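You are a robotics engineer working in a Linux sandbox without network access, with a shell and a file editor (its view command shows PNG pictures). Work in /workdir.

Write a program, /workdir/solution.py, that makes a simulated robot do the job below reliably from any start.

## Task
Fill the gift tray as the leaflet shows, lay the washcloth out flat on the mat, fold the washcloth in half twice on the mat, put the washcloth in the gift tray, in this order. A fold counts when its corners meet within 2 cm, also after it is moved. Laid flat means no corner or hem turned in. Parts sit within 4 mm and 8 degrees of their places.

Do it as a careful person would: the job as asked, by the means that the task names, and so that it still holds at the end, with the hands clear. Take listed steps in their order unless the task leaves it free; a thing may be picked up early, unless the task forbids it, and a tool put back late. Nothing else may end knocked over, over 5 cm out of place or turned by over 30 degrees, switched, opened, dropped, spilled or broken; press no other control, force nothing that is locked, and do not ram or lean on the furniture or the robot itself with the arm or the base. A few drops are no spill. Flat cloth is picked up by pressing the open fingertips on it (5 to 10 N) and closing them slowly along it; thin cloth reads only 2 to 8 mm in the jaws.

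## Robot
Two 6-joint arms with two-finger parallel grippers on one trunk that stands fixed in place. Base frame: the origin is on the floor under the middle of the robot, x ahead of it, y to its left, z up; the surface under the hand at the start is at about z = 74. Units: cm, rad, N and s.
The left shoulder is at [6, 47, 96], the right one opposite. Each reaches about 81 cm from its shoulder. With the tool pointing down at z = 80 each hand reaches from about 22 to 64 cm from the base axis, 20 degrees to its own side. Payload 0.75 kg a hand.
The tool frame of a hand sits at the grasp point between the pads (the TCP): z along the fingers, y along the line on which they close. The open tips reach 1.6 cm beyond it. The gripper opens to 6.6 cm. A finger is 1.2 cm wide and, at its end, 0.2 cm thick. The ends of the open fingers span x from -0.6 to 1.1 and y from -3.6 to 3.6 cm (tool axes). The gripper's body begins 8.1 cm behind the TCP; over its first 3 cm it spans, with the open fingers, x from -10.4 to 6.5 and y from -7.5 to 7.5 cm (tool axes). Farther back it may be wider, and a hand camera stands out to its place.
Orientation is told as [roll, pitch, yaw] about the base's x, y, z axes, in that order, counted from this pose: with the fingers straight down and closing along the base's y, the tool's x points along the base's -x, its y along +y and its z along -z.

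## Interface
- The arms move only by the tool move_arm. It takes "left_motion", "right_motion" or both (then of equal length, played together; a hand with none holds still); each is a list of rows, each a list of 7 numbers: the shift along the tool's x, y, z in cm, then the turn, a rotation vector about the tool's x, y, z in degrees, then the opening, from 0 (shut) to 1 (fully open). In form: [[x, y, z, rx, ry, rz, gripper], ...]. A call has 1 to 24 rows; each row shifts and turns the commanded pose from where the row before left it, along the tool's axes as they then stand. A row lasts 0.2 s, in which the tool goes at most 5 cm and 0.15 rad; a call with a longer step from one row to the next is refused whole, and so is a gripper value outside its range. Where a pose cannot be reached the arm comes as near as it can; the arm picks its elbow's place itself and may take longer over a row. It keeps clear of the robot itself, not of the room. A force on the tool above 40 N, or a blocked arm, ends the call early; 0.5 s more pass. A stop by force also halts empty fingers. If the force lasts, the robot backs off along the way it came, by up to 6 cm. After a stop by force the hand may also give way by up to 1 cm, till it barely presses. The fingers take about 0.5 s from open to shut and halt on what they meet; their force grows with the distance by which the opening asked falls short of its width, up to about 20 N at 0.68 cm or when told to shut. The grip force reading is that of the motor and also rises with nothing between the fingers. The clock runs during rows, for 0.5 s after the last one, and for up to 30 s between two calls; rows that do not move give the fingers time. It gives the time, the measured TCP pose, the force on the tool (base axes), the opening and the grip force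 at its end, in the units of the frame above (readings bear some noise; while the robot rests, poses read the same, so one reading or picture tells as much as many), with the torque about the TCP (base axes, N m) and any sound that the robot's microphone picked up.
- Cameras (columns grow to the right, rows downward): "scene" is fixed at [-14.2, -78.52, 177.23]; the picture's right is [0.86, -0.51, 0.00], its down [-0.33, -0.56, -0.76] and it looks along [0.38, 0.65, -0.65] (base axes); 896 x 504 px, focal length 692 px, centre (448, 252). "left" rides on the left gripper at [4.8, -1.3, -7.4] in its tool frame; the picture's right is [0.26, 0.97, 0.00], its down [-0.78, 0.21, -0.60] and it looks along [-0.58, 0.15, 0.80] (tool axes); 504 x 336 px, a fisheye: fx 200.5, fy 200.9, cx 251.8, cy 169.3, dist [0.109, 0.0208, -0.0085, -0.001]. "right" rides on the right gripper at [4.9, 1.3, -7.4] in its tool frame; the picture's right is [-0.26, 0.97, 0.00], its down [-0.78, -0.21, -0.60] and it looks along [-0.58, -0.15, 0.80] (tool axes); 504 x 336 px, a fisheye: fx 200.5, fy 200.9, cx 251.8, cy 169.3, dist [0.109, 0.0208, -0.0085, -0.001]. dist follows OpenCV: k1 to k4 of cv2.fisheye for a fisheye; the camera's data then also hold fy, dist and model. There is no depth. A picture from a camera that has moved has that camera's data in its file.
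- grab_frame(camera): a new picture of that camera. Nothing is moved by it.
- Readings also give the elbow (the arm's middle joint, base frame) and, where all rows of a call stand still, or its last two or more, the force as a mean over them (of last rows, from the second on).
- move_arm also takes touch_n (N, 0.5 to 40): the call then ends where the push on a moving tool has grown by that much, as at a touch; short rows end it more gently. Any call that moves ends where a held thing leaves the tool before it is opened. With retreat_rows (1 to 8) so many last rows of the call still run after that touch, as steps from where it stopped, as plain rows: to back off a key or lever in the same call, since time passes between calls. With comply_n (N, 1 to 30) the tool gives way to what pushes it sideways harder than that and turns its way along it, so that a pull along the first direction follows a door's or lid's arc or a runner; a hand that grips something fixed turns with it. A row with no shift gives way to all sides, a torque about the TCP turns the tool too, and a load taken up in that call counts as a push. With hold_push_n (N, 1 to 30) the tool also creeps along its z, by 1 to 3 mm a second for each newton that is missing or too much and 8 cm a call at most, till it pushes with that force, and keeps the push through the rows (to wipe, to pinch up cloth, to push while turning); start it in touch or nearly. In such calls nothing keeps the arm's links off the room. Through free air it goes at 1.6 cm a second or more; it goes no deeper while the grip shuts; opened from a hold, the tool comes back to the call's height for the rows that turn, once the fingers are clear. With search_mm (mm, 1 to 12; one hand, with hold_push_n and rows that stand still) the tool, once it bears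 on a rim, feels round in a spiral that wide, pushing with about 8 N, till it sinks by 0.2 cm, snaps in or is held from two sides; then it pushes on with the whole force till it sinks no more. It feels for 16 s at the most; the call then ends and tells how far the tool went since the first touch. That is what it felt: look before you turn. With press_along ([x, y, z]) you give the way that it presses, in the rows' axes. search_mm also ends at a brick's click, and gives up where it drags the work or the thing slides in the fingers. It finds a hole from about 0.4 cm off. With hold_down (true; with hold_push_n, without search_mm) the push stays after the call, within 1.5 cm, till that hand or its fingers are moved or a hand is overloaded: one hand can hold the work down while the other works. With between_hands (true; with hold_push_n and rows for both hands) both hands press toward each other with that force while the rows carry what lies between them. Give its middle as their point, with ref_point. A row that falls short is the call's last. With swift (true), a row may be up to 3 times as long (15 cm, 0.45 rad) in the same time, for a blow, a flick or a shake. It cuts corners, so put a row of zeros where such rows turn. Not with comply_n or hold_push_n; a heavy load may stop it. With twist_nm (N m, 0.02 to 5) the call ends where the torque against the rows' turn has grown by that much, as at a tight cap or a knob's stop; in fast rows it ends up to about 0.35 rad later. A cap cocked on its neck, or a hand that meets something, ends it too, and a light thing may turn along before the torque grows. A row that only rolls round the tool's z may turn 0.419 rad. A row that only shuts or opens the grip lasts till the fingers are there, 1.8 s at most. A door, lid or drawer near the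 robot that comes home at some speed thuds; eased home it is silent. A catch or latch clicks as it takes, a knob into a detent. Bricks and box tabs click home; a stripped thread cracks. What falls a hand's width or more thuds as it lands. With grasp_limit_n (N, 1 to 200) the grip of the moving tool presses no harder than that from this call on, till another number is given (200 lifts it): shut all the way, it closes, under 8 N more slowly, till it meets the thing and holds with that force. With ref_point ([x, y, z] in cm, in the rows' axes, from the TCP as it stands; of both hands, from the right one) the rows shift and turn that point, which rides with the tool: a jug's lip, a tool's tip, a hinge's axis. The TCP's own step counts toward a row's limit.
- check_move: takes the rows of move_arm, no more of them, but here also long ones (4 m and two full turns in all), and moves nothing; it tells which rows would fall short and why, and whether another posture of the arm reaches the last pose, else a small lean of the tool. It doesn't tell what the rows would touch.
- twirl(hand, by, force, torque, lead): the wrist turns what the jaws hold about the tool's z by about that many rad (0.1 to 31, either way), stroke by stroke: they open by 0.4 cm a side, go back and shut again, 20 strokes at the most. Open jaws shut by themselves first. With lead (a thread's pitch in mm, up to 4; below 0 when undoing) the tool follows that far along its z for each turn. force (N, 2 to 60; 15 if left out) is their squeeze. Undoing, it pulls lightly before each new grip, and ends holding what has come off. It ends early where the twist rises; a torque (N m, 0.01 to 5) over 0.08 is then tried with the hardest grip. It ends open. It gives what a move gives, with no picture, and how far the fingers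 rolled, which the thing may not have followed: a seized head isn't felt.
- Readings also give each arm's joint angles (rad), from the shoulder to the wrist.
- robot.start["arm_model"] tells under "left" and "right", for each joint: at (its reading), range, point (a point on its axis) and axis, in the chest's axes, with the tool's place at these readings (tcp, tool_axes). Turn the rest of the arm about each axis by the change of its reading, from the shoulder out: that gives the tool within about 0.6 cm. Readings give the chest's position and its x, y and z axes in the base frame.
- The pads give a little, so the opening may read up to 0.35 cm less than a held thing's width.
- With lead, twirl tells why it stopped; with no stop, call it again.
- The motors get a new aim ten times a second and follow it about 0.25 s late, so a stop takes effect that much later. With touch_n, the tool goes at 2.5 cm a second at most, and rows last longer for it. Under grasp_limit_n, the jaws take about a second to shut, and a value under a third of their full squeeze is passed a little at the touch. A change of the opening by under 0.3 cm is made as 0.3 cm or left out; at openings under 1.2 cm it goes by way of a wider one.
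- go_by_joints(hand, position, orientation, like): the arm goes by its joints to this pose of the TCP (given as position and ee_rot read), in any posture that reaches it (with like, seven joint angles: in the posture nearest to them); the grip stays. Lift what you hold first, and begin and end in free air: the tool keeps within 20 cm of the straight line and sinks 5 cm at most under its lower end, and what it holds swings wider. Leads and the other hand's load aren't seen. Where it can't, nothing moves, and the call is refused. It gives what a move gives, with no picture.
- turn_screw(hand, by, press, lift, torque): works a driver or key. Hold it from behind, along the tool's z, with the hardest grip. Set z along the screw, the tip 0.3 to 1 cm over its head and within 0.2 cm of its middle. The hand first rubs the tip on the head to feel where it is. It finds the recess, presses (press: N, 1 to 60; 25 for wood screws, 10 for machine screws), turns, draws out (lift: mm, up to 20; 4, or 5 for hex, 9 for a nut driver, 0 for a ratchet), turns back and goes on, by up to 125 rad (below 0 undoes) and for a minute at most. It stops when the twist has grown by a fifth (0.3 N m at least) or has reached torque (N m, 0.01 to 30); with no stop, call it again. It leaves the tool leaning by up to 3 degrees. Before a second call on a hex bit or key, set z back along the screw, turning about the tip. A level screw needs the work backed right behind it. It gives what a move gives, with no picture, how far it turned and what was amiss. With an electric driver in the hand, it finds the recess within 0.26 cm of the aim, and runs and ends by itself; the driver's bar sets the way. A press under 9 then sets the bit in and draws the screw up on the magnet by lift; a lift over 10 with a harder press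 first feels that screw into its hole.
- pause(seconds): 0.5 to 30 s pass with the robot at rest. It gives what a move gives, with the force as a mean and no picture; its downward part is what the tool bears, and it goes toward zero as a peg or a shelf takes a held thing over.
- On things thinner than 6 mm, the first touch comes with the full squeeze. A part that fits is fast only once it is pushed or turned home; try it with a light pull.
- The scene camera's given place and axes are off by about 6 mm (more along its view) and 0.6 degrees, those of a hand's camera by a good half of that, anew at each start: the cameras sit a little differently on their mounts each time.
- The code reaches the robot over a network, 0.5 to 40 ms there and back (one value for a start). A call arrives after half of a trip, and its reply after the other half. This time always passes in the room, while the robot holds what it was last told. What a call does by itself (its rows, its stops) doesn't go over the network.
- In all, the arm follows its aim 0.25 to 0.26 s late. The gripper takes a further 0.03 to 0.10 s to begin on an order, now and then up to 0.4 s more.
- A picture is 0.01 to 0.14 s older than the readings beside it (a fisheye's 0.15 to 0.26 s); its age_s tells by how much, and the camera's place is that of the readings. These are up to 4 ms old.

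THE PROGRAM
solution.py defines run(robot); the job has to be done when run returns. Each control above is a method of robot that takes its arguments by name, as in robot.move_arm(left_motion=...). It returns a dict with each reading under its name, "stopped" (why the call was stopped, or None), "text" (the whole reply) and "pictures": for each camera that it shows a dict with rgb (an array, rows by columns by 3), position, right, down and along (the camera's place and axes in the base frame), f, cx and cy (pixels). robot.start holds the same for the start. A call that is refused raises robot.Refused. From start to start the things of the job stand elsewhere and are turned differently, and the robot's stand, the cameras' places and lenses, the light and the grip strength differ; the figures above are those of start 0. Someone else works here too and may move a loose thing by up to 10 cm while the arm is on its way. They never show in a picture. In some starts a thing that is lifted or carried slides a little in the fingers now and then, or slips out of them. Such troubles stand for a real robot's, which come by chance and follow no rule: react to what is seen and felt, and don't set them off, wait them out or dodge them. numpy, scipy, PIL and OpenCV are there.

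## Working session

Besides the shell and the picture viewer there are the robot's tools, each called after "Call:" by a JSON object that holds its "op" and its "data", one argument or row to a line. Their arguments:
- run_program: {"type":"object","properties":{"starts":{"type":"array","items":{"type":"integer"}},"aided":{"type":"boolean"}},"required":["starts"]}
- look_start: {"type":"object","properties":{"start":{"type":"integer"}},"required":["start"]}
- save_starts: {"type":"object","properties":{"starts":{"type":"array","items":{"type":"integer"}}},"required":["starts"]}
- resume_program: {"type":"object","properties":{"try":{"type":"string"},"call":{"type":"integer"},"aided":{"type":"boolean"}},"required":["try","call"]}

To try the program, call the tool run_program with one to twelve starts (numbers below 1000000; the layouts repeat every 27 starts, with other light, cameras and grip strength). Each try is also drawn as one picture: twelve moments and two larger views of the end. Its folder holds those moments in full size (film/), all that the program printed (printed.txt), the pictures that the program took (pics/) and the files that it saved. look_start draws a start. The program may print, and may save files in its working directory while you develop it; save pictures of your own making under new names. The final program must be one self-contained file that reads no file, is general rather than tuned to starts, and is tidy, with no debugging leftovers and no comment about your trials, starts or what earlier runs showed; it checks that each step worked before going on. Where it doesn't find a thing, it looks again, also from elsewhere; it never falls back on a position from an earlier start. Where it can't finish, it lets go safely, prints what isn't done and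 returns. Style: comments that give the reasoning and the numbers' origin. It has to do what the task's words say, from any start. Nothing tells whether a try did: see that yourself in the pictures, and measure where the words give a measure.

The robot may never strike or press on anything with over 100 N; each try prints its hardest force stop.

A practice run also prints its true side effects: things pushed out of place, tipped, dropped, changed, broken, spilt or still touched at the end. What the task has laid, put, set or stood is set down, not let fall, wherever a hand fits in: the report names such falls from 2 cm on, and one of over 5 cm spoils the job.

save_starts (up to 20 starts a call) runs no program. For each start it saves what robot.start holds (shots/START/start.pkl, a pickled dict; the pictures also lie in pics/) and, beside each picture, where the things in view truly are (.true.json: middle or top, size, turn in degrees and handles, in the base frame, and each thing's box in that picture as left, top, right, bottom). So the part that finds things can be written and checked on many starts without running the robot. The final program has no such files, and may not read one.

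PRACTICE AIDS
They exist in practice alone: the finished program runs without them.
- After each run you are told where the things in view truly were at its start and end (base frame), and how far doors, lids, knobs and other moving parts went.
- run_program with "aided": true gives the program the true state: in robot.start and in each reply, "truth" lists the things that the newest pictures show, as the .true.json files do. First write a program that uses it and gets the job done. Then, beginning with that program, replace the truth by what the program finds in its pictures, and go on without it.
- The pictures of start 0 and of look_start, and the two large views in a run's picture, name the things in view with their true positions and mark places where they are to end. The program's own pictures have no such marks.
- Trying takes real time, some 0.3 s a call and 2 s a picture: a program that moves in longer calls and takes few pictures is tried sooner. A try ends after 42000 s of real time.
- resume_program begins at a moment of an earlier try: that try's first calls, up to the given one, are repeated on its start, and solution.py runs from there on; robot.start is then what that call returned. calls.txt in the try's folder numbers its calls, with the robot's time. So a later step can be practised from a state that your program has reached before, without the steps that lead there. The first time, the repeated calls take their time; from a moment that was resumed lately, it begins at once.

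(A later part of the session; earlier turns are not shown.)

```bash
cd /workdir; cat src/h_spread.py src/g_outline.py
```

```text
# ---------------------------------------------------------------------------
# Laying the cloth out flat
# ---------------------------------------------------------------------------

CLOTH_LAYER = 0.25   # one layer, as the jaws read it
HOVER = 11.0         # from this height the camera sees 4 cm round the fingertips' aim
PRESS = 0.8          # the arm gives by 1 cm to 8 N, so an aim this deep presses with 6 N
PINCH = 4.0          # the opening before a pinch; it takes up about half as much cloth


def tips_of(M):
    return apply(M, TIPS)


def level(v):
    return np.asarray(v) * (1, 1, 0)


class Pinch:
    """A way to pinch a tip: the hand's yaw and pose, how far inside the tip it aims,
    and how many layers lie there."""

    def __init__(self, tip, yaw, inset, layers, tool, cost):
        self.tip, self.yaw, self.inset, self.layers, self.tool, self.cost = tip, yaw, inset, layers, tool, cost


class Spreader(Packer):
    """Cloth that hangs from two points has true corners lowest, and they come to lie
    free when it is laid down trailing. Hung from two neighbouring corners it is a flat
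    sheet. So it is laid again and again, from the two tips that look most like these."""

    def cloth_centre(self):
        """Where the flat cloth is to lie: wholly on the mat, which leaves 4.1 cm each way, and
        else between the arms and so far ahead that the plate lets the hands at its near hem."""
        x, y = self.mat[:2, 3]
        return np.array([np.clip(43.2, x - 2.8, x + 3.3), np.clip(0, y - 2.6, y + 2.6), MAT_TOP])

    def clear_of_things(self, M, opening):
        """Inside the tray, whose place is known to 1 mm, the fingers may come nearer to things."""
        margin = 0.25 if self.in_tray(tips_of(M)) else 0.8
        return not self.clashes(M, hand_solids(opening, margin), self.obstacles())

    def in_tray(self, points):
        """Whether points lie in the tray's free part, or at most over its walls."""
        return (np.abs(apply(inv(self.things[TRAY].pose), points) - CLOTH_PLACE)[..., :2] < TRAY.size[0] / 2).all()

    def hands_meet(self, tools):
        """Whether the hands come within 2 cm, along the line between them, if one or both go to new poses."""
        left, right = (tools.get(arm, arm.tool) for arm in self.arms)
        across = unit(level((left - right)[:3, 3]))
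        return (apply(left, HAND_CORNERS) @ across).min() - (apply(right, HAND_CORNERS) @ across).max() < 2

    def go(self, paths, speed=25.0, **options):
        if not self.move_both(paths, speed, **options):
            raise Lost("a hand was stopped on its way")

    # ---- looking

    def see_cloth(self):
        """Pictures of the cloth's last place, from more sides till all its outline is seen."""
        centre, views = np.r_[self.cloth_at[:2], MAT_TOP], []
        arms = [arm for arm in self.arms if arm.side * centre[1] > -22]
        for arm in self.arms:
            self.rise(arm)
            if arm not in arms:
                self.make_way(arm, pose(centre))
        for turn, ahead in ((90, 0), (0, -10), (0, 9)):
            poses = {arm: arm.viewing(centre + (ahead, 8 * arm.side * (len(arms) - 1), 0), 38, -arm.side * turn, 15, 7)
                     for arm in arms}
            poses = {arm: M for arm, M in poses.items() if M is not None}
            if poses:
                self.go({arm: [M] for arm, M in poses.items()}, openings={arm: FULL_OPEN for arm in poses})
                views += [self.look(arm) for arm in poses]
                outline = Outline(views, ((14, centre[1] - 32), (72, centre[1] + 32)))
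                if len(views) > 1 and outline.real.all():
                    break
        return outline if views else None

    def find_cloth(self):
        """The cloth's outline. If it isn't where it was left, the whole table is searched."""
        for turn in (0, 60, None):
            outline = self.see_cloth()
            # Even heaped or folded twice it covers some 200 square cm.
            if outline and outline.area > 100 and outline.real.mean() > 0.8:
                self.cloth_at = outline.middle
                return outline
            if turn is not None:
                self.cloth_at = Outline(self.survey(turn), self.area()).middle
        raise Trouble("the washcloth was not found")

    def on_mat(self, points):
        """Whether points lie on the mat, as nearly as the pictures can tell that."""
        return np.abs(apply(inv(self.mat), points)[:, :2]).max() < MAT_HALF + 0.4

    def lies_flat(self, outline):
        """A corner that is turned in strays from the square, and a hem shortens two sides."""
        corners, stray = outline.box()
        sides = norm(corners - np.roll(corners, 1, axis=0))
        say("flat?", sides, round(stray, 2), round(outline.area), corners[:, :2].ravel())
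        return outline.real.mean() > 0.9 and stray < 0.9 and np.abs(sides - CLOTH_SIDE).max() < 1.2

    # ---- pinching

    def pinch_pose(self, arm, point, yaw, opening=PINCH):
        """The most upright pose with the fingertips on a point, or None. Both have to
        touch, so the hand may lean only about the line along which they close."""
        for tilt in sorted(range(-42, 43, 6), key=abs):
            M = Grip(point + UP * 0.6 * abs(np.sin(np.radians(tilt))), yaw + 90, 0, opening, tilt).tool
            if arm.can(M, raised(M, -PRESS), self.above(arm, M)) and self.clear_of_things(raised(M, 0.4), opening):
                # The wrist needs some roll left for the moves that follow.
                return M if abs(arm.solve(M)[5]) < 2.75 else None
        return None

    @staticmethod
    def above(arm, M):
        return arm.leaning(backed(M, HOVER))

    def ground(self, point, layers=0):
        """The place under a point on the mat, the table or the tray's floor, or on cloth that lies there."""
        floor = TABLE + TRAY_FLOOR if self.in_tray(point) else self.floor(point)
        return np.r_[point[:2], floor + layers * CLOTH_LAYER]

    def pinches(self, arm, tip, layers=1):
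        """The ways in which a hand can pinch a tip, best first. Closing along the tip's
        direction, one finger stays outside and the other draws the tip up between them.
        Closing across it, both have to stand on the cloth. After a miss they aim farther in.
        Of several layers they take the top one alone, if both stand well inside its edges."""
        found = []
        for turn in range(-180, 180, 30):
            across = abs(np.sin(np.radians(turn)))
            yaw, inset = bearing(tip.outward) + 90 + turn, 0.5 + 1.6 * across ** 2 + min(self.misses, 2)
            inset = inset if layers == 1 else 4.5 + across
            M = self.pinch_pose(arm, self.ground(tip.point - inset * tip.outward, layers), yaw)
            if M is not None:
                yaw = arm.azimuth(tip.point) + wrap(yaw - arm.azimuth(tip.point))
                found.append(Pinch(tip, yaw, inset, layers, M, 0.5 * across ** 2 + lean_of(M) / 120))
        return sorted(found, key=lambda pinch: pinch.cost)

    def press_and_close(self, targets, depth=PRESS):
        """Presses open fingertips on the cloth and shuts them; returns where they came down."""
        self.go({arm: [backed(M, 1.6)] for arm, M in targets.items()}, 15)
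        self.go({arm: [backed(M, 0.9)] for arm, M in targets.items()}, 5)
        self.go({arm: [raised(M, -depth)] for arm, M in targets.items()}, 4, free=False)
        places = {arm: tips_of(arm.tool) for arm in targets}
        forces = [arm.force.copy() for arm in targets]
        self.grip(list(targets), 0)
        say("pinch", *[f"{arm.name} off {places[arm] - tips_of(M)} F {f} w {arm.width} lean {lean_of(M):.0f}" for (arm, M), f in zip(targets.items(), forces)])
        return places

    def take_tip(self, arm, pinch):
        """From above a tip: sees where it now is, and pinches it."""
        before = pinch.tip
        outline = Outline([self.look(arm)], (before.point[:2] - 11, before.point[:2] + 11))
        # The other hand's pinch draws the cloth along by up to 4 cm. A mere hem is the last choice.
        found = [(norm(tip.point - before.point) + extra, tip) for extra, tips in ((0, outline.tips()), (3.5, outline.hems(0.6)))
                 for tip in tips if tip.outward @ before.outward > 0.5]
        distance, tip = min(found, key=lambda pair: pair[0], default=(np.inf, None))
        if distance > 5.5:
            raise Lost("the cloth's tip is no longer where it was")
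        say("tip moved", (tip.point - before.point)[:2], np.round(tip.angles))
        M = self.pinch_pose(arm, self.ground(tip.point - pinch.inset * tip.outward, pinch.layers), pinch.yaw)
        if M is None:
            options = [option for option in self.pinches(arm, tip, pinch.layers) if not self.hands_meet({arm: option.tool})]
            if not options:
                raise Lost("the cloth's tip is out of reach")
            M, pinch.yaw = options[0].tool, options[0].yaw
            self.go({arm: [self.above(arm, M)]})
        self.press_and_close({arm: M})
        if arm.width < CLOTH_LAYER / 2:
            self.misses += 1
            raise Lost(f"the {arm.name} hand missed the cloth")
        return tips_of(M)

    # ---- carrying

    @staticmethod
    def carrying(arm, point, yaw):
        """The most upright pose with the fingertips at a point, or as near as the plate allows."""
        M = arm.reaching(point, yaw, 0, TIPS)
        while arm.meets_plate(shifted(M, -0.5 * AHEAD)):
            M = shifted(M, 0.5 * AHEAD)
        return M

    def lay_paths(self, holds, end, way, length, drag):
        """Paths that lay down cloth which hangs so long, with the hands ending round a point.
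        `holds` gives each hand's offset and yaw. The hands advance by `drag` more than they sink,
        most of it while the lowest hem lands, so that it is swept back and not turned under."""
        steps = ((-length - drag, length + 2.5), (2.5 - length - drag / 3, length - 2.5), (-3, 3.2), (0, 1.0))
        return {arm: [self.carrying(arm, end + offset + along * way + height * UP, yaw) for along, height in steps]
                for arm, (offset, yaw) in holds.items()}

    def feasible(self, paths):
        return all(arm.can(*path) and all(self.clear_of_things(M, 3.0) for M in path[-2:]) for arm, path in paths.items())

    def release(self, arms, way=np.zeros(3), opening=3.0):
        """Opens the jaws and draws them off the way that the pinched part should fall."""
        self.grip(arms, opening)
        paths = {arm: [arm.leaning(shifted(arm.tool, way + height * UP), TIPS) for height in (2.5, 11)] for arm in arms}
        for arm, path in paths.items():
            if not arm.can(*path):
                path[:] = [backed(arm.tool, distance) for distance in (2.5, 11)]
        self.move_both(paths, 12)

    def put_down(self):
        """After a mishap, lowers whatever cloth the hands hold to the mat before they let go."""
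        arms, centre, paths = [arm for arm in self.arms if arm.opening == 0], self.cloth_centre()[:2], {}
        for arm in arms:
            point = tips_of(arm.tool)
            path = [self.carrying(arm, (*np.clip(point[:2], centre - (8, 14), centre + (8, 14)), z), -arm.side * 45)
                    for z in (point[2], MAT_TOP + 3)]
            if self.busy(arm) and point[2] > MAT_TOP + 5 and arm.can(*path):
                paths[arm] = path
        if paths:
            self.move_both(paths, 12)
        if arms:
            self.cloth_at = np.mean([tips_of(arm.tool) for arm in arms], axis=0)
            self.release(arms)

    # ---- laying it out with one hand

    def lane(self, arm):
        """Paths for trailing the cloth from one corner, 40 cm long, across free ground
        where both hands can reach it and as near to its place on the mat as that allows."""
        points, choices = self.obstacles()[::5, :2], []
        goal = self.cloth_centre()
        for x, y, turn in itertools.product((38, 41), np.arange(-12, 13, 3), (15, 30, 45)):
            way = heading(-arm.side * (90 + turn))
            end = np.array([x, y, MAT_TOP]) + 19 * way
            # The cloth is narrow at the hand, and 12 cm to either side farther back.
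            room = min(cdist([(end - back * way)[:2]], points).min() - width for back, width in ((0, 4), (15, 11), (27, 12), (39, 5)))
            choices.append((abs(y - goal[1] / 2) + turn / 10 + 3 * max(0.0, -room) + max(0.0, 31 - end[0]), len(choices), end, way))
        for _, _, end, way in sorted(choices):
            paths = self.lay_paths({arm: (0, -arm.side * 45)}, end, way, 37.5, 2)
            if self.feasible(paths):
                return paths, end, way
        raise Trouble("there is no room to lay the washcloth down")

    def lay_from_one(self, arm, pinch):
        paths, end, way = self.lane(arm)
        self.make_way(self.other(arm), pose((0, -arm.side * 30, 0)))
        self.go({arm: [self.above(arm, pinch.tool)]}, openings={arm: PINCH})
        point = self.take_tip(arm, pinch)
        # Straight up at first, so that the cloth is not dragged over its neighbours.
        heights = (3, 24, 41) if self.in_tray(point) else (3, 24)
        self.go({arm: [self.carrying(arm, point + UP * height, pinch.yaw) for height in heights]}, 15)
        self.cloth_at, self.held = end - 19 * way, [end]
        self.go(paths, 16)
        self.release([arm], way)

    # ---- laying it out with both hands

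    def pair_score(self, outline, first, second):
        """How much two tips look like neighbouring corners that have not just been tried."""
        distance = norm(first.point - second.point)
        crooked = min(sum(outline.bulge(a.index, b.index)) for a, b in ((first, second), (second, first)))
        hem = np.exp(-((distance - 29) / 3) ** 2 - (crooked / 3.5) ** 2)
        tried = sum(any(norm(tip.point - point) < 6 for point in self.held) for tip in (first, second))
        return (first.squareness + second.squareness + hem - 0.08 * max(0.0, 25 - distance, distance - 31)
                - (0, 0.15, 1.5)[tried])

    def best_pair(self, outline, tips, options):
        """Pinches for both hands, or None. The tips are to end side by side, and a hand that
        turns against that swing would leave a twist in the cloth."""
        best, chosen = 0.0, None
        pairs = [(self.pair_score(outline, left, right), left, right) for left, right in itertools.permutations(tips, 2)
                 if 19 < norm(left.point - right.point) < 38 and (left.point - right.point)[1] > -6]
        for score, left, right in sorted(pairs, key=lambda pair: -pair[0]):
            swing = wrap(90 - bearing(left.point - right.point))
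            if score <= best:
                break
            for pinches in itertools.product(options(self.left, left), options(self.right, right)):
                twists = sum(abs(pinch.yaw + swing + 90 * arm.side) > 90 for arm, pinch in zip(self.arms, pinches))
                value = score - sum(pinch.cost for pinch in pinches) / 2 - 0.25 * twists - abs(swing) / 400
                if value > best and not self.hands_meet({arm: pinch.tool for arm, pinch in zip(self.arms, pinches)}):
                    best, chosen = value, pinches
        say("pair", round(best, 2), *[f"{p.tip.point[:2]} sq {p.tip.squareness:.2f} cost {p.cost:.2f}" for p in chosen or ()])
        return chosen

    def abreast(self, middle, span, swing=0.0, yaws=None):
        """Both hands side by side round a point, their line turned by so many degrees."""
        return {arm: [self.carrying(arm, middle + arm.side * span / 2 * heading(90 + swing),
                                    yaws[arm] if yaws else -45 * arm.side)] for arm in self.arms}

    def span(self):
        return norm(tips_of(self.left.tool) - tips_of(self.right.tool))

    def stretch(self, middle, span):
        """Draws the hands apart till they fall short by 0.8 cm, which takes 3 N."""
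        while span < 33 and self.span() > span - 0.8:
            span = max(span + 2.0, 23.0)
            self.go(self.abreast(middle, span), 8, free=False)
            say("stretch", round(span, 1), round(self.span(), 2), self.left.force, self.right.force, self.left.width, self.right.width)
        return self.span() - 0.2

    def lay_from_two(self, pinches):
        pinches, points = dict(zip(self.arms, pinches)), {}
        self.go({arm: [self.above(arm, pinch.tool)] for arm, pinch in pinches.items()}, openings={arm: PINCH for arm in pinches})
        self.held = [pinch.tip.point for pinch in pinches.values()]
        # The tip that is harder to reach comes first, before it is drawn farther away.
        for arm, pinch in sorted(pinches.items(), key=lambda item: -lean_of(item[1].tool)):
            points[arm] = self.take_tip(arm, pinch)
            # A little slack lets the other pinch draw the cloth its way.
            slack = 1.2 * unit(pinches[self.other(arm)].tip.point - points[arm])
            self.go({arm: [self.carrying(arm, points[arm] + slack + 3 * UP, pinch.yaw)]}, 10)
        line = level(points[self.left] - points[self.right])
        centre, span, swing = self.cloth_centre(), norm(line) - 1.2, wrap(bearing(line) - 90)
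        start, top = sum(points.values()) / 2, centre + (-18, 0, 34)
        halfway = self.abreast((start + top) / 2 + 4 * UP, span, swing / 2,
                               {arm: (pinch.yaw - 45 * arm.side) / 2 for arm, pinch in pinches.items()})
        self.go({arm: halfway[arm] + path for arm, path in self.abreast(top, min(span, 33)).items()}, 16)
        span = self.stretch(top, min(span, 33))
        way = AHEAD
        holds = {arm: (arm.side * span / 2 * heading(90), -45 * arm.side) for arm in self.arms}
        # The pinches have taken up 1 cm of the cloth at true corners, and up to 2.4 cm elsewhere.
        length, end = CLOTH_SIDE - 2.4, centre + (CLOTH_SIDE / 2 - 1) * way
        self.cloth_at, self.held = centre, [end + offset + 2 * way for offset, _ in holds.values()]
        self.go(self.lay_paths(holds, end, way, length, 5), 14, free=False)
        self.release(self.arms, way)

    def lay_again(self, outline, tips, afresh=False, layers=1):
        """Lays the cloth down anew: from two of some tips if it can, or else from one.
        `afresh` asks for one that is no corner, since cloth that hangs from there opens."""
        known = {}

        def options(arm, tip):
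            if (arm, tip.index) not in known:
                known[arm, tip.index] = self.pinches(arm, tip, layers)
            return known[arm, tip.index]

        pair = None if afresh else self.best_pair(outline, tips, options)
        if pair:
            return self.lay_from_two(pair)
        tips = tips + outline.hems(8)
        for tip in sorted(tips, key=lambda tip: self.chance.uniform(0, 0.3 + self.misses) + tip.squareness * (1 if afresh else -1)):
            for arm in sorted(self.arms, key=lambda arm: -arm.side * tip.point[1]):
                if options(arm, tip):
                    say("one hand", arm.name, tip.point[:2], round(tip.squareness, 2))
                    return self.lay_from_one(arm, options(arm, tip)[0])
        raise Trouble("the washcloth lies out of reach")


# ---------------------------------------------------------------------------
# The cloth as seen from above
# ---------------------------------------------------------------------------

CLOTH_SIDE = 29.7   # measured on the flat cloth
CELL = 0.2          # the size of a pixel on the table, seen from 40 cm


def cloth_hull(views, area):
    """Points that all pictures show as cloth: the room that it may take."""
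    layers = []
    for z in TABLE + np.array([0.5, 2.0, 3.5, 5.0]):
        grid = level_grid(*area, 1.0, z)
        seen, cloth = (sum(view.at(image(view), grid) for view in views) for image in
                       (lambda view: view.clear, lambda view: view.mask("cloth")))
        layers.append(grid[(seen > 1.5) & (cloth > 0.7 * seen)])
    return np.vstack(layers)


class Tip:
    """A convex corner of the outline: its number on the outline, its place, the
    direction in which it points and its angles (degrees) at 2.5 and 6 cm from it."""

    def __init__(self, index, point, outward, angles):
        self.index, self.point, self.outward, self.angles = index, point, outward, angles
        # A true corner of the cloth is square at both distances.
        self.squareness = np.exp(-np.sum(((np.array(angles) - 90) / (28, 35)) ** 2))


class Outline:
    """The largest patch of a level plane that no picture shows as anything but cloth.
    A part that stands up hides ground from one side only, so two sides give its footprint."""

    def __init__(self, views, area, z=MAT_TOP + 0.25, cell=CELL):
        grid = level_grid(*area, cell, z)
        shown = np.array([view.at(view.clear, grid) > 0.99 for view in views])
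        cloth = np.where(shown, [view.at(view.mask("cloth"), grid) for view in views], 1.0).min(0)
        seen = shown.any(0)
        patch = cv2.morphologyEx(np.uint8((cloth > 0.5) & seen), cv2.MORPH_CLOSE, disc(2))
        patch = cv2.morphologyEx(patch, cv2.MORPH_OPEN, disc(1))
        contours = cv2.findContours(patch, cv2.RETR_EXTERNAL, cv2.CHAIN_APPROX_NONE)[0]
        contour = max(contours, key=cv2.contourArea, default=np.zeros((1, 1, 2), np.int32))
        self.area = cv2.contourArea(contour) * cell ** 2
        columns, rows = contour[:, 0].T
        # Evenly spaced points, anticlockwise, and whether the pictures show what lies beyond each.
        points = gaussian_filter1d(grid[rows, columns], 1.2, axis=0, mode="wrap")
        lengths = np.cumsum(norm(points - np.roll(points, 1, axis=0)))
        marks = np.arange(0, lengths[-1] + 1e-9, CELL)
        self.points = np.array([np.interp(marks, lengths, axis) for axis in points.T]).T
        open_view = cv2.erode(np.uint8(seen), disc(2), borderValue=0)
        self.real = np.interp(marks, lengths, open_view[rows, columns]) > 0.99
        self.middle = self.points.mean(0)

    def angles(self, distance):
        """The inner angle at each point, between the points so far before and after it."""
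        before, after = (np.roll(self.points, int(way * distance / CELL), axis=0) - self.points for way in (1, -1))
        return np.degrees(np.arctan2(np.cross(after, before)[:, 2], (before * after).sum(1))) % 360, unit(unit(before) + unit(after))

    def tips(self):
        (near, inward), (far, _) = self.angles(2.5), self.angles(6.0)
        span = int(2.5 / CELL)
        sharpest = minimum_filter1d(near, 2 * span + 1, mode="wrap")
        whole = minimum_filter1d(self.real, 2 * span + 1, mode="wrap")
        return [Tip(k, self.points[k], -inward[k], (near[k], far[k]))
                for k in np.flatnonzero((near == sharpest) & (near < 140) & whole)]

    def hems(self, step):
        """Points at even steps along the outline, as tips that are not square at all."""
        along = unit(np.roll(self.points, -8, axis=0) - np.roll(self.points, 8, axis=0))
        return [Tip(k, self.points[k], np.cross(along[k], UP), (180, 180))
                for k in range(0, len(self.points), int(step / CELL)) if self.real[k]]

    def bulge(self, first, second):
        """How far the outline stands out, and in, from the straight line between two of
        its points, going anticlockwise from the first."""
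        part = np.roll(self.points, -first, axis=0)[:(second - first) % len(self.points) + 1]
        beside = np.cross(part - part[0], unit(part[-1] - part[0]))[:, 2]
        return beside.max(), -beside.min()

    def chord(self, outward, length):
        """The middle of the foremost line across a corner that is so long, and how far
        behind the corner's tip it lies: half its length, if the corner is square and single."""
        aside = np.cross(UP, outward)
        points = self.points[np.argsort(-self.points @ outward)]
        low, high = np.minimum.accumulate(points @ aside), np.maximum.accumulate(points @ aside)
        k = np.argmax(high - low >= length)
        return points[k] + ((low[k] + high[k]) / 2 - points[k] @ aside) * aside, (points[0] - points[k]) @ outward

    def box(self):
        """The corners of the four-sided figure whose sides fit the outline, anticlockwise,
        and the farthest that the outline strays from it."""
        corners = cv2.boxPoints(cv2.minAreaRect(np.float32(self.points[:, :2]))).astype(float)
        corners = corners[np.argsort([bearing(corner - corners.mean(0)) for corner in corners])]
        points = self.points[:, :2]
        for _ in range(3):
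            along = unit(np.roll(corners, -1, axis=0) - corners)
            normals = np.c_[along[:, 1], -along[:, 0]]
            beside = points @ normals.T - (corners * normals).sum(1)
            lines = []
            for side in range(4):
                own = points[(beside.argmax(1) == side) & self.real]
                own = own if len(own) > 5 else corners[[side, (side + 1) % 4]]
                dx, dy, x, y = cv2.fitLine(np.float32(own), cv2.DIST_HUBER, 0.3, 0.01, 0.01).ravel()
                lines.append(np.cross([x, y, 1.0], [x + dx, y + dy, 1.0]))
            crossings = np.cross(np.roll(lines, 1, axis=0), lines)
            corners = crossings[:, :2] / np.where(np.abs(crossings[:, 2:]) < 1e-6, 1e-6, crossings[:, 2:])
        stray = max(np.abs(beside.max(1)).max(), cdist(corners, points).min(1).max() - 0.4)
        return np.c_[corners, np.full(4, self.points[0, 2])], stray
```

```bash
cd /workdir; cat src/a_core.py
```

```text
import contextlib
import copy
import itertools

import cv2
import numpy as np
from scipy.ndimage import gaussian_filter1d, minimum_filter1d
from scipy.optimize import least_squares
from scipy.spatial.distance import cdist

TABLE = 74.0      # height of the table top; all heights are calibrated to it
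TIP = 1.6         # the fingertips reach this far beyond the TCP
TIPS = np.array([0.4, 0.0, TIP])   # the middle between their ends, in the tool frame
FULL_OPEN = 6.6   # widest opening of the jaws
AHEAD, UP = np.array([1.0, 0.0, 0.0]), np.array([0.0, 0.0, 1.0])
DOWN_AXES = np.diag([-1.0, 1.0, -1.0])   # tool axes at roll = pitch = yaw = 0


class Trouble(Exception):
    """A step did not work; the text says which."""


class Lost(Trouble):
    """A move, a grasp or a placing failed in a way that is worth another try."""


# A picture that shows nothing of use leaves a fit without points; that is worth another try too.
MISHAPS = (Lost, ValueError, IndexError, cv2.error)


# ---------------------------------------------------------------------------
# Poses (4 x 4 matrices, cm; angles named yaw or tilt are in degrees)
# ---------------------------------------------------------------------------

def rot(vector):
    return cv2.Rodrigues(np.array(vector, float))[0]


def rotvec(R):
    axis = np.array([R[2, 1] - R[1, 2], R[0, 2] - R[2, 0], R[1, 0] - R[0, 1]]) / 2
    sin, cos = np.linalg.norm(axis), (np.trace(R) - 1) / 2
    if cos < -0.9:
        return cv2.Rodrigues(np.ascontiguousarray(R))[0].ravel()
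    return axis * (np.arctan2(sin, cos) / sin if sin > 1e-12 else 1.0)


def pose(position=(0, 0, 0), R=None):
    M = np.eye(4)
    M[:3, 3] = position
    if R is not None:
        M[:3, :3] = R
    return M


def spin(yaw):
    return rot(UP * np.radians(yaw))


def upright(x, y, z, yaw):
    return pose((x, y, z), spin(yaw))


def yaw_of(M):
    return bearing(M[:2, 0])


def bearing(v):
    return np.degrees(np.arctan2(v[1], v[0]))


def heading(yaw):
    return spin(yaw)[:, 0]


def wrap(angle, period=360.0):
    return (angle + period / 2) % period - period / 2


def unit(v):
    return v / np.maximum(np.linalg.norm(v, axis=-1, keepdims=True), 1e-9)


def norm(v):
    return np.linalg.norm(v, axis=-1)


def inv(M):
    return pose(-M[:3, :3].T @ M[:3, 3], M[:3, :3].T)


def apply(M, points):
    return np.asarray(points, float) @ M[:3, :3].T + M[:3, 3]


def from_six(v):
    return pose(v[:3], rot(v[3:]))


def to_six(M):
    return np.r_[M[:3, 3], rotvec(M[:3, :3])]


def shifted(M, by):
    return pose(M[:3, 3] + by, M[:3, :3])


def raised(M, height):
    return shifted(M, UP * height)


def orthonormal(R):
    u, _, vt = np.linalg.svd(R)
    return u @ vt


def camera_pose(picture):
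    axes = np.c_[picture["right"], picture["down"], picture["along"]]
    return pose(picture["position"], orthonormal(axes))


# ---------------------------------------------------------------------------
# Arms
# ---------------------------------------------------------------------------

JOINTS = [0, 1, 3, 4, 5, 6]   # the third of the seven readings is a dummy
HAND_LENGTH = 20.0            # wrist centre to TCP, from the arm model
WRIST_REACH = 59.3            # upper arm 30.6 + forearm 30, less a bend of the elbow
ELBOW_LIMIT = 2.47            # the arm silently stays short of bends over about 2.53 rad
# A joint rests off its aim (rad): it sags, and friction stops it short. The sag and a part of the
# friction grow with the lever on which the hand hangs from it. Fitted to the readings of free moves.
JOINT_FRICTION = np.array([5.5, 0, 3, 2, 1.8, 5]) / 1000
SAG_PER_CM, FRICTION_PER_CM = np.array([[0, 13, 10.5, 25, 21, 0], [0, 8.2, 5, 0, 0, 0]]) / 30000
# The robot keeps these corners of the hand (fingers, rail, camera, back; tool
# axes) off its base plate. They and the limits come from check_move's answers.
HAND_CORNERS = np.array([[x, side * y, z] for side in (1, -1) for x, y, z in (
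    (1.5, 3.6, 1.6), (2.2, 4.9, -1.0), (-1.6, 4.9, -1.0), (3.3, 7.4, -4.2), (-3.4, 7.4, -4.2), (6.6, 1.5, -6.4),
    (-9.8, 2.0, -9.5))])
PLATE_FRONT, PLATE_TOP = 18.7, 84.5


class Arm:
    """Kinematics and state of one arm.

    The readings come from the motors and are off by constant joint offsets.
    `nominal` maps joints to the pose that the robot reports and is commanded
    in; `true` maps them to where the hand really is, once calibrated.
    """

    def __init__(self, name, start):
        model = start["arm_model"][name]
        chest = np.array(start["chest position"])
        self.name = name
        self.side = 1 if name == "left" else -1
        self.rest = np.array(model["at"])[JOINTS]
        self.range = np.array(model["range"])[JOINTS]
        self.points = np.array(model["point"])[JOINTS] + chest
        self.axes = unit(np.array(model["axis"])[JOINTS])
        self.home = pose(model["tcp"] + chest, orthonormal(np.array(model["tool_axes"]).T))
        self.shoulder = self.points[1]
        self.errors = np.zeros(18)   # joint offsets, camera mount, arm base
        self.opening, self.view = 1.0, None
        self.read(start)
        self.lose_aim()
        self.mounts = [to_six(inv(self.nominal(self.q)) @ camera_pose(start["pictures"][name]))]

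    def read(self, reply):
        roll, pitch, yaw = reply[self.name + "_ee_rot"]
        R = rot([0, 0, yaw]) @ rot([0, pitch, 0]) @ rot([roll, 0, 0]) @ DOWN_AXES
        # The pose is told to 0.1 mm, the joints only to 1 mrad: refine them.
        joints = np.array(reply[self.name + "_joint angles"])[JOINTS]
        self.q = self.invert(pose(reply[self.name + "_position"], R), joints)
        self.force = np.array(reply[self.name + "_contact_force"])
        self.width = reply[self.name + "_gripper_width"]
        self.squeeze = reply[self.name + "_gripper_force"]

    def chain(self, q):
        """Tool pose and its Jacobian by the product of the joints' turns."""
        M, axes, points = np.eye(4), [], []
        for axis, point, angle in zip(self.axes, self.points, q - self.rest):
            axes.append(M[:3, :3] @ axis)
            points.append(apply(M, point))
            R = rot(axis * angle)
            M = M @ pose(point - R @ point, R)
        M = M @ self.home
        return M, np.vstack([np.cross(axes, M[:3, 3] - np.array(points)).T, np.array(axes).T])

    def nominal(self, q):
        return self.chain(q)[0]

    def invert(self, target, q):
        """Damped Newton steps from q to the joints of a nominal pose."""
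        scale = np.r_[1, 1, 1, [HAND_LENGTH] * 3]
        for _ in range(40):
            M, J = self.chain(q)
            miss = scale * np.r_[target[:3, 3] - M[:3, 3], rotvec(target[:3, :3] @ M[:3, :3].T)]
            if np.abs(miss).max() < 1e-3:
                break
            J = J * scale[:, None]
            step = np.linalg.solve(J.T @ J + 0.05 * np.eye(6), J.T @ miss)
            q = q + step / max(1.0, np.abs(step).max() / 0.4)
        return q

    def base(self, errors):
        return pose(self.shoulder) @ from_six(errors[12:]) @ pose(-self.shoulder)

    def true(self, q, errors=None):
        errors = self.errors if errors is None else errors
        return self.base(errors) @ self.nominal(q + errors[:6])

    def mount(self, errors=None):
        """True pose of the camera in the tool frame."""
        errors = self.errors if errors is None else errors
        return from_six(errors[6:12]) @ self.told_mount()

    def told_mount(self):
        return from_six(np.mean(self.mounts, axis=0))

    @property
    def tool(self):
        return self.true(self.q)

    pose = tool

    def solve(self, target, reach=WRIST_REACH):
        """Joints (elbow up, wrist unflipped) for a true pose, or None."""
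        target = inv(self.base(self.errors)) @ target
        wrist = target[:3, 3] - HAND_LENGTH * target[:3, 2] - self.shoulder
        if norm(wrist) > reach:
            return None
        azimuth = np.radians(bearing(wrist))
        q = np.array([azimuth * self.axes[0, 2], 0.3, 1.4, 0.0, 1.2, 0.0])
        sideways = self.nominal(q)[:3, :2].T @ target[:3, 0]
        q[5] = np.arctan2(sideways[1], sideways[0]) * np.sign(self.axes[5] @ self.home[:3, 2])
        q = self.invert(target, q)
        if norm(to_six(inv(self.nominal(q)) @ target)) > 0.02:
            return None
        q = q - self.errors[:6]
        q[5] = wrap(q[5], 2 * np.pi)
        inside = (q > self.range[:, 0] + 0.05) & (q < self.range[:, 1] - 0.05)
        # A nearly straight wrist would make the forearm spin: keep it bent.
        return q if inside.all() and q[4] > 0.15 and abs(q[3]) < 1.4 else None

    def meets_plate(self, M):
        x, y, z = apply(M, HAND_CORNERS).T
        # The arms' own feet stand on the plate and are taller.
        wall = np.where(np.abs(np.abs(y) - abs(self.shoulder[1])) < 12, PLATE_TOP + 6, PLATE_TOP)
        return ((x < PLATE_FRONT) & (z < wall)).any()

    def can(self, *poses):
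        """Whether the arm reaches all these poses with some room to spare."""
        for M in poses:
            q = None if self.meets_plate(M) else self.solve(M, WRIST_REACH - 0.5)
            if q is None or q[2] > ELBOW_LIMIT:
                return False
        return True

    def azimuth(self, point):
        return bearing(np.asarray(point)[:2] - self.shoulder[:2])

    def hand(self, point, yaw, tilt=0.0, lean=None, held=(0, 0, 0)):
        """Tool pose with its point `held` at a place: fingers down and the camera
        looking along yaw, then tilted so that the fingers point toward the
        direction lean (away from the shoulder, if none is given)."""
        lean = self.azimuth(point) if lean is None else lean
        R = rot(np.radians(tilt) * heading(lean - 90)) @ spin(yaw) @ DOWN_AXES
        return pose(np.array(point) - R @ held, R)

    def leaning(self, M, held=(0, 0, 0)):
        """A pose, tilted about a point of the tool as far as the arm needs to reach it."""
        point = apply(M, held)
        for tilt in np.radians(np.arange(0, 70, 2)):
            R = rot(tilt * heading(self.azimuth(point) - 90)) @ M[:3, :3]
            if norm(point - R @ held - HAND_LENGTH * R[:, 2] - self.shoulder) < WRIST_REACH - 1.5:
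                break
        return pose(point - R @ held, R)

    def reaching(self, point, yaw, tilt=0.0, held=(0, 0, 0)):
        return self.leaning(self.hand(point, yaw, tilt, None, held), held)

    def viewing(self, point, distance, yaw, tilt=0.0, ahead=8.0):
        """A pose from which the camera sees a point so many degrees ahead of the
        fingers' direction. The fingers leave -8 to 18 degrees free."""
        for more in range(int(tilt), 75, 3):
            M = self.hand(point, yaw, more)
            sight = rot([0, -np.radians(ahead), 0])[:, 2]
            M[:3, 3] = point - M[:3, :3] @ (distance * sight + self.mount()[:3, 3])
            if self.can(M):
                return M
        return None

    def lag(self, q, ways):
        """How far from their aim the joints rest at q, after sliding up (1) or down (-1) their range."""
        M, J = self.chain(q)
        levers = np.cross(J[3:].T, M[:3, 2] * HAND_LENGTH / 2)[:, 2] - J[2]
        return SAG_PER_CM * levers - ways * (JOINT_FRICTION + FRICTION_PER_CM * np.abs(levers))

    def lose_aim(self):
        """Rows count from the robot's aim, which is unknown at first and after a
        stop or a push. The next long free move shows it again."""
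        self.aim, self.lost_aim = self.q - self.lag(self.q, 0), True

    def aim_for(self, q, q_from):
        """The aim that friction turns into the joints q, coming from q_from."""
        return q - np.where(np.abs(q - q_from) > 0.002, self.lag(q, np.sign(q - q_from)), self.q - self.aim)

    def learn(self, turned):
        """After a free move, the joints that slid show where the aim is. Each move scatters
        by 0.005 rad, so while the aim is about known, it is corrected by a quarter only."""
        slid = np.abs(turned) > 0.008
        surplus = (self.q - self.aim - self.lag(self.q, np.sign(turned))) * slid
        lost = self.lost_aim or np.abs(surplus).max() > 0.04
        self.aim, self.lost_aim = self.aim + surplus * (1.0 if lost else 0.25), lost and slid.sum() < 5


def eased(count):
    """Shares of a path after each of so many rows, slower at both ends."""
    middle = np.arange(count) + 0.5
    steps = np.minimum(1.0, np.minimum(middle, count - middle) / 1.5)
    return np.cumsum(steps) / steps.sum()


class Body:
    """Both arms: motion, grip and pictures."""

    def __init__(self, robot):
        self.robot = robot
        self.left, self.right = self.arms = [Arm(name, robot.start) for name in ("left", "right")]
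        self.moved = False
        self.table_colour = {}

    def call(self, control, **arguments):
        try:
            reply = getattr(self.robot, control)(**arguments)
        except self.robot.Refused as refusal:
            raise Trouble(f"{control} was refused: {refusal}") from None
        for arm in self.arms:
            arm.read(reply)
        self.moved = control != "pause"
        return reply

    def pause(self, seconds=0.5):
        self.call("pause", seconds=seconds)

    @staticmethod
    def line(arm, start, end, count):
        """Rows for a straight way of the TCP. The orientation follows the
        joints, so that the wrist turns the way that its range allows."""
        first, last = arm.nominal(start), arm.nominal(end)
        rows, before = [], first
        for share in eased(count):
            M = arm.nominal(start + share * (end - start))
            M[:3, 3] = first[:3, 3] + share * (last[:3, 3] - first[:3, 3])
            rows.append(to_six(inv(before) @ M))
            before = M
        return np.array(rows)

    def play(self, aims, speed=20.0, openings=None, **options):
        """Runs the arms together through their lists of aims; False if stopped."""
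        rows = {arm: [] for arm in aims}
        for leg in range(len(next(iter(aims.values())))):
            for count in itertools.count(1):
                lines = [self.line(arm, ([arm.aim] + way)[leg], way[leg], count) for arm, way in aims.items()]
                steps = np.vstack(lines)
                # A row lasts 0.2 s and may turn by 0.15 rad.
                if norm(steps[:, :3]).max() <= speed * 0.2 and norm(steps[:, 3:]).max() <= 0.145:
                    break
            for arm, steps in zip(aims, lines):
                rows[arm].extend(steps)
        for arm, way in aims.items():
            if openings and arm in openings:
                arm.opening = float(np.clip(openings[arm] / FULL_OPEN, 0, 1))
            rows[arm] = [[*map(float, row[:3]), *map(float, np.degrees(row[3:])), arm.opening]
                         for row in rows[arm]]
            arm.aim = way[-1]
        for first in range(0, len(rows[arm]), 24):
            motions = {arm.name + "_motion": rows[arm][first:first + 24] for arm in aims}
            reply = self.call("move_arm", **motions, **options)
            if reply["stopped"] or "out of reach" in reply["text"]:
                for arm in aims:
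                    arm.lose_aim()
                return False
        return True

    def move_both(self, paths, speed=20.0, openings=None, free=True, **options):
        """Moves hands through lists of true poses; False if stopped on the way.
        `free` says that nothing but a light load acts on the hands at the end."""
        aims, last_start = {}, {}
        for arm, path in paths.items():
            joints = [arm.solve(M, WRIST_REACH + 0.7) for M in path]
            if any(q is None for q in joints):
                raise Lost(f"the {arm.name} hand cannot reach {path[-1][:3, 3].round()}")
            aims[arm] = [arm.aim_for(q, before) for q, before in zip(joints, [arm.q] + joints)]
            last_start[arm] = ([arm.q] + joints)[-2]
        arrived = self.play(aims, speed, openings, **options)
        if arrived and free:
            for arm in paths:
                arm.learn(arm.q - last_start[arm])
        return arrived

    def move(self, arm, *path, speed=20.0, opening=None, **options):
        return self.move_both({arm: path}, speed, None if opening is None else {arm: opening}, **options)

    def creep(self, arm, target, point=(0, 0, 0), within=0.12, tries=3):
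        """Corrects a pose in free air till a point of the tool is where the target
        has it. Every move scatters by about 1 mm, so less is a matter of luck."""
        def miss():
            return norm((apply(arm.tool, point) - apply(target, point)) * (1, 1, 0.5))

        for _ in range(tries):
            if miss() < within:
                break
            self.move(arm, target, speed=5.0)
        return miss()

    def push(self, arm, force, rows, opening=None, **options):
        """Presses straight down with a force for so many rows; then, if an
        opening is given, the jaws go to it while the push lasts."""
        motion = [[0.0] * 6 + [arm.opening]] * rows
        if opening is not None:
            arm.opening = opening / FULL_OPEN
            motion += [[0.0] * 6 + [arm.opening]] * 2
        reply = self.call("move_arm", **{arm.name + "_motion": motion}, hold_push_n=force,
                          press_along=(-arm.tool[2, :3]).tolist(), **options)
        arm.lose_aim()
        return reply

    def grip(self, arms, opening, limit=200):
        """Sets the jaws of one or two hands; the second row lets them settle."""
        arms = arms if isinstance(arms, (list, tuple)) else [arms]
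        for arm in arms:
            arm.opening = float(np.clip(opening / FULL_OPEN, 0, 1))
        motions = {arm.name + "_motion": [[0.0] * 6 + [arm.opening]] * 2 for arm in arms}
        self.call("move_arm", **motions, grasp_limit_n=limit)

    def look(self, arm):
        """A picture from a hand, with the calibrated pose of its camera."""
        if self.moved:
            self.pause()   # pictures are 0.26 s old, and the arm trails by as much
        picture = self.robot.grab_frame(camera=arm.name)["pictures"][arm.name]
        told = camera_pose(picture)
        if len(arm.mounts) < 6:
            arm.mounts.append(to_six(inv(arm.nominal(arm.q)) @ told))
        arm.q = arm.invert(told @ inv(arm.told_mount()), arm.q)
        view = View(picture, arm.tool @ arm.mount(), arm)
        if arm.name not in self.table_colour:
            self.table_colour[arm.name] = view.find_table_colour()
        view.balance(self.table_colour[arm.name])
        arm.view = view
        return view
```

```bash
cd /workdir; cat dev/e18.py; cat dev/log.py; cat dev/build.sh
```

```text
# ---- whole pipeline with truth logging ----
LIMIT = 1280
ORDER = [4, 7, 9, 15, 17, 18, 20, 26, 12]
class TimeUp(Exception): pass
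def cloth_truth():
    w = LOG.truth['washcloth']; return apply(G, w['own_corners']), w['lies_open']
def report(tag, **k):
    C, o = cloth_truth(); LOG.note('state', name=tag, C=C, open=o, B=apply(G, LOG.truth['washcloth']['corners']), centre=apply(G, LOG.truth['washcloth']['centre']), **k); return C
_see = Spreader.see_cloth
def see_cloth(self):
    if LOG.time > LIMIT + (70 if self.late else -60): raise TimeUp()
    n = LOG.n; o = _see(self)
    if o is not None: LOG.note('outline', first=n, points=o.points, real=o.real, truth=cloth_truth())
    report('seen'); return o
Spreader.see_cloth = see_cloth
Folder.late = False; Folder.order = None; Folder.variant = 0
def stage(self, tag, arm=None, **k):
    arm = arm or self.folding_arm(); A = self.folding_arm(); both = (A, self.other(A))
    report(tag, tip=tips_of(arm.tool), w=arm.width, F=arm.force, lean=round(lean_of(arm.tool)), order=self.order, variant=self.variant, tools=[a.tool for a in both], ws=[a.width for a in both], Fs=[a.force for a in both], **k)
Folder.stage = stage
def hem_stage(self, tag, corners=None):
    A = self.folding_arm(); self.stage(tag, seen=corners and [corners[a].point for a in (A, self.other(A))])
Folder.hem_stage = hem_stage
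_spread, _inspect, _judge, _take = Folder.spread, Folder.inspect, Folder.judge, Worker.take_packet
def spread(self):
    self.late = False; corners = _spread(self); C = report('FLAT'); self.late = True
    side = self.folding_arm().side; self.order = [int(np.argmax(C[:, :2] @ v)) for v in ((1, side), (1, -side), (-1, -side), (-1, side))]
    return corners
def inspect(self, corner, offsets):
    n = LOG.n; report('preinspect'); _inspect(self, corner, offsets)
    report('inspect', first=n, stage=corner.stage, point=corner.point, axes=corner.axes, order=self.order, sights=self.layers.sights[corner.stage])
def judge(self, least):
    _judge(self, 0); report('judge', odds=self.layers.odds(), misfit=np.median(self.layers.misfit(self.layers.luck)), stages=list(self.layers.sights))
    if self.layers.odds() < 0.02 and IN_TRAY not in self.layers.sights and ON_MAT not in self.layers.sights: raise Lost('bad strip')
Folder.spread, Folder.inspect, Folder.judge = spread, inspect, judge
CLOSINGS = dict(Q=((6.6, 12), (4.4, 17), (2.3, 26)), P=((6.6, 8.5), (4.4, 13), (2.3, 25)))
GRIPS_X = dict(N=(2.0, 17), F=(4.0, 13), C=(7.0, 0), D=(None, 0))
def true_gap(): C = cloth_truth()[0][:, :2]; return cdist(C, C).max()
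def true_frame(p):
    C = cloth_truth()[0]; centre = p.ground(apply(G, LOG.truth['washcloth']['centre'])); m = p.ground(C.mean(0))
    return C, m, centre, unit(level(m - centre))
def exp_carry(p, det, home, grip, closing, release, follow):
    arm = p.right; C, m, centre, diag = true_frame(p); way, out = spin(-45 * det) @ diag, spin(45 * det) @ diag
    X, turn = GRIPS_X[grip]; turn = turn * det
    d, k = (diag, 1.25) if grip == 'D' else (out, 1.0)
    edge = ((C - m) @ d).max(); point = m + (edge - 2.9) * d if grip == 'D' else m - X * way + (edge - 2.55) * d
    def scaled(steps): return [(a * k, 1.5 + (h - 1.5) * k, t) for a, h, t in steps]
    back = wrap(home[1] - bearing(diag)); plans = []
    for yaw in bearing(d) + np.array([90, -90]):
        for change, end in ((back - turn, home[0] + spin(back - turn * 0) @ (point - centre) - 0.7 * d), (0, point)):
            e = spin(change) @ d; steps = scaled(PACKET_LAY); f = turn * follow
            lay = p.packet_path(end, e, yaw + change, steps[:2]) + p.packet_path(end, spin(f / 2) @ e, yaw + change + f / 2, steps[2:3]) + p.packet_path(end, spin(f) @ e, yaw + change + f, steps[3:])
            roll = p.roll_on(p.packet_path(point, d, yaw, [(0, -1, 12), (0, -1, 26)] + scaled(PACKET_LIFT)) + lay)
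            if roll is not None: plans.append((roll + 3 * (change == 0), yaw, lay, end, spin(f) @ e, yaw + change + f))
    if not plans: say('cannot carry', grip); return
    _, yaw, lay, end, e, last = min(plans, key=lambda plan: plan[0])
    p.variant = grip + closing + str(release) + str(follow)
    p.travel(arm, p.packet_path(point, d, yaw, ((0, 8, 12),))[0], FULL_OPEN); p.stage('cbefore', arm, det=det, point=point, d=d)
    p.go({arm: p.packet_path(point, d, yaw, ((0, 3.6, 12),))}, 15); p.go({arm: p.packet_path(point, d, yaw, ((0, 2.6, 12),))}, 5)
    for opening, tilt in CLOSINGS[closing]:
        M = p.bearing_down(arm, p.scooping(arm, point, -d, tilt, yaw), opening)
        any(p.move_both({arm: [M]}, 4, {arm: opening}, free=False) for _ in range(2)); p.stage('cstep', arm)
    p.grip(arm, 0); p.stage('cshut', arm)
    if arm.width < 0.95:
        p.release([arm], opening=FULL_OPEN); p.stage('cundone', arm); return
    p.go({arm: p.packet_path(point, d, yaw, scaled(PACKET_LIFT))}, 12); p.stage('chang', arm)
    p.go({arm: lay}, 10); p.stage('claid', arm)
    if release:
        for opening, tilt in ((2.3, 26), (4.4, 18), (6.6, 14)):
            M = raised(p.bearing_down(arm, p.scooping(arm, end, -e, tilt, last), opening), 0.5)
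            any(p.move_both({arm: [M]}, 4, {arm: opening}, free=False) for _ in range(2))
        p.release([arm], 0.5 * e, FULL_OPEN)
    else: p.release([arm], 1.5 * e, 4.5)
    p.stage('cdone', arm, mat=True)
def exp_carries(p, count, limit):
    det = round(np.linalg.det(p.open_corners[0].axes)); C, m, centre, diag = true_frame(p); home = centre + 0.7 * AHEAD, bearing(diag)
    p.make_way(p.left, pose(centre))
    for _ in range(count):
        if true_gap() > limit or LOG.time > LIMIT + 90: break
        k = p.count; p.count += 1
        exp_carry(p, det, home, 'NDFC'[(k + p.index) % 4], 'QP'[(k + p.index // 2 + k // 4) % 2], (k // 2 + p.index // 4) % 2, int(p.chance.integers(2)))
    p.variant = 'real'; p.cloth_at = true_frame(p)[2]
_check = Folder.check_packet
def check_packet(self, stage, way, out, least):
    if stage == ON_MAT and not self.tried:
        self.tried = True; exp_carries(self, 4, 2.5); self.layers.sights = {}
    return _check(self, stage, way, out, least)
Folder.check_packet = check_packet
def cloth_main(p, lay):
    p.index = ORDER.index(lay) if lay in ORDER else lay; p.count, p.tried = 0, False; p.chance = np.random.default_rng(lay)
    p.do_cloth(); LOG.grab_frame(camera='scene'); report('DONE'); print('done', round(LOG.time))
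    p.check_gifts(); audit(p, 'checked')
    while LOG.time < LIMIT - 100:
        try:
            p.late = False
            if p.open_corners: say('UNFOLD'); p.unfold()
            p.fold_once(p.spread()); p.layers = Layers(p.chance)
            p.measure((FAR_END, NEAR_END), -p.folding_arm().side * heading(90), -AHEAD, CLOTH_SIDE)
            p.fold_again(); exp_carries(p, 8, 3.0)
        except MISHAPS as e:
            say('LOST', repr(e)); p.put_down()
def main(robot):
    global G
    p = Worker(robot); p.mat, views = calibrate(p); lay = layout()
    LOG.note('cal', mat=p.mat, errors={a.name: a.errors for a in p.arms}, mounts={a.name: a.mounts for a in p.arms})
    G = p.mat @ inv(upright(*LOG.truth['mat']['top'], 0))
    p.take_stock(views); audit(p, 'stock')
    try: p.fill_tray(); audit(p, 'filled'); print('filled', round(LOG.time))
    except Trouble as e:
        say('RIGID FAILED', traceback.format_exc()); print('RIGID', e); p.stand_clear()
    try: cloth_main(p, lay)
    except TimeUp: pass
    except Trouble as e: say('CLOTH FAILED', traceback.format_exc()); print('CLOTH', e)
    p.stand_clear()
run = logged(main)


# ---- development only: logging wrapper ----
import pickle, traceback, time
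np.set_printoptions(precision=2, suppress=True, linewidth=200)
class Logged:
    def __init__(s, robot):
        s.r = robot; s.start = robot.start; s.Refused = robot.Refused; s.log = [('start', {}, robot.start)]
        s.truth = {a['name'] + ('_goal' if 'top' in a and a['name'] == 'gift tray' else ''): a for a in robot.start.get('truth') or []}
        s.time = 0; s.n = 0
    def __getattr__(s, name):
        f = getattr(s.r, name)
        def g(**k):
            r = f(**k); s.n += 1; s.log.append((name, k, r)); s.time = r.get('time', s.time)
            for a in r.get('truth') or []:
                s.truth[a['name'] + ('_goal' if 'top' in a and a['name'] == 'gift tray' else '')] = a
            if r.get('stopped'): s.note('say', text='STOP ' + str(r['stopped']))
            if 'out of reach' in r['text']: s.note('say', text='SHORT ' + str([l for l in r['text'].split(chr(10)) if 'out of reach' in l]))
            return r
        return g
    def note(s, tag, **k): s.log.append(('note', dict(tag=tag, n=s.n, time=s.time, **k), {}))
    def save(s):
        pics = [p for _, _, r in s.log[1:] for p in (r.get('pictures') or {}).values()]
        for k in range(0, len(pics), 70):
            pickle.dump([cv2.imencode('.png', np.ascontiguousarray(p['rgb']))[1] for p in pics[k:k + 70]], open(f'pics_{k // 70}.pkl', 'wb'))
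        for k, p in enumerate(pics): p['rgb'] = k
        pickle.dump(s.log, open('log.pkl', 'wb'))
LOG = None
_look = Body.look
def _logged_look(self, arm):
    v = _look(self, arm)
    LOG.note('view', arm=arm.name, q=v.q, errors=arm.errors.copy(), mounts=list(arm.mounts), width=arm.width, camera=v.camera, tool=v.tool, colour=self.table_colour[arm.name])
    return v
Body.look = _logged_look
def say(*a): LOG.note('say', text=' '.join(map(str, a)))
def logged(main):
    def run(robot):
        global LOG
        LOG = Logged(robot); t0 = time.time()
        try: main(LOG)
        except Exception as e: LOG.note('say', text=traceback.format_exc()); print('EXC', repr(e))
        finally:
            LOG.save(); print('sim', LOG.time, 'real', round(time.time() - t0), 'cpu', round(time.process_time()))
    return run
def TP(name):
    a = LOG.truth[name]; return upright(*a['centre'], a.get('yaw', 0))
#!/bin/bash
cd /workdir; cat src/[a-y]_*.py dev/log.py dev/xc.py "$@" > solution.py; python3 -c "import ast;ast.parse(open('solution.py').read())" && python3 -m pyflakes solution.py 2>/dev/null | head
```

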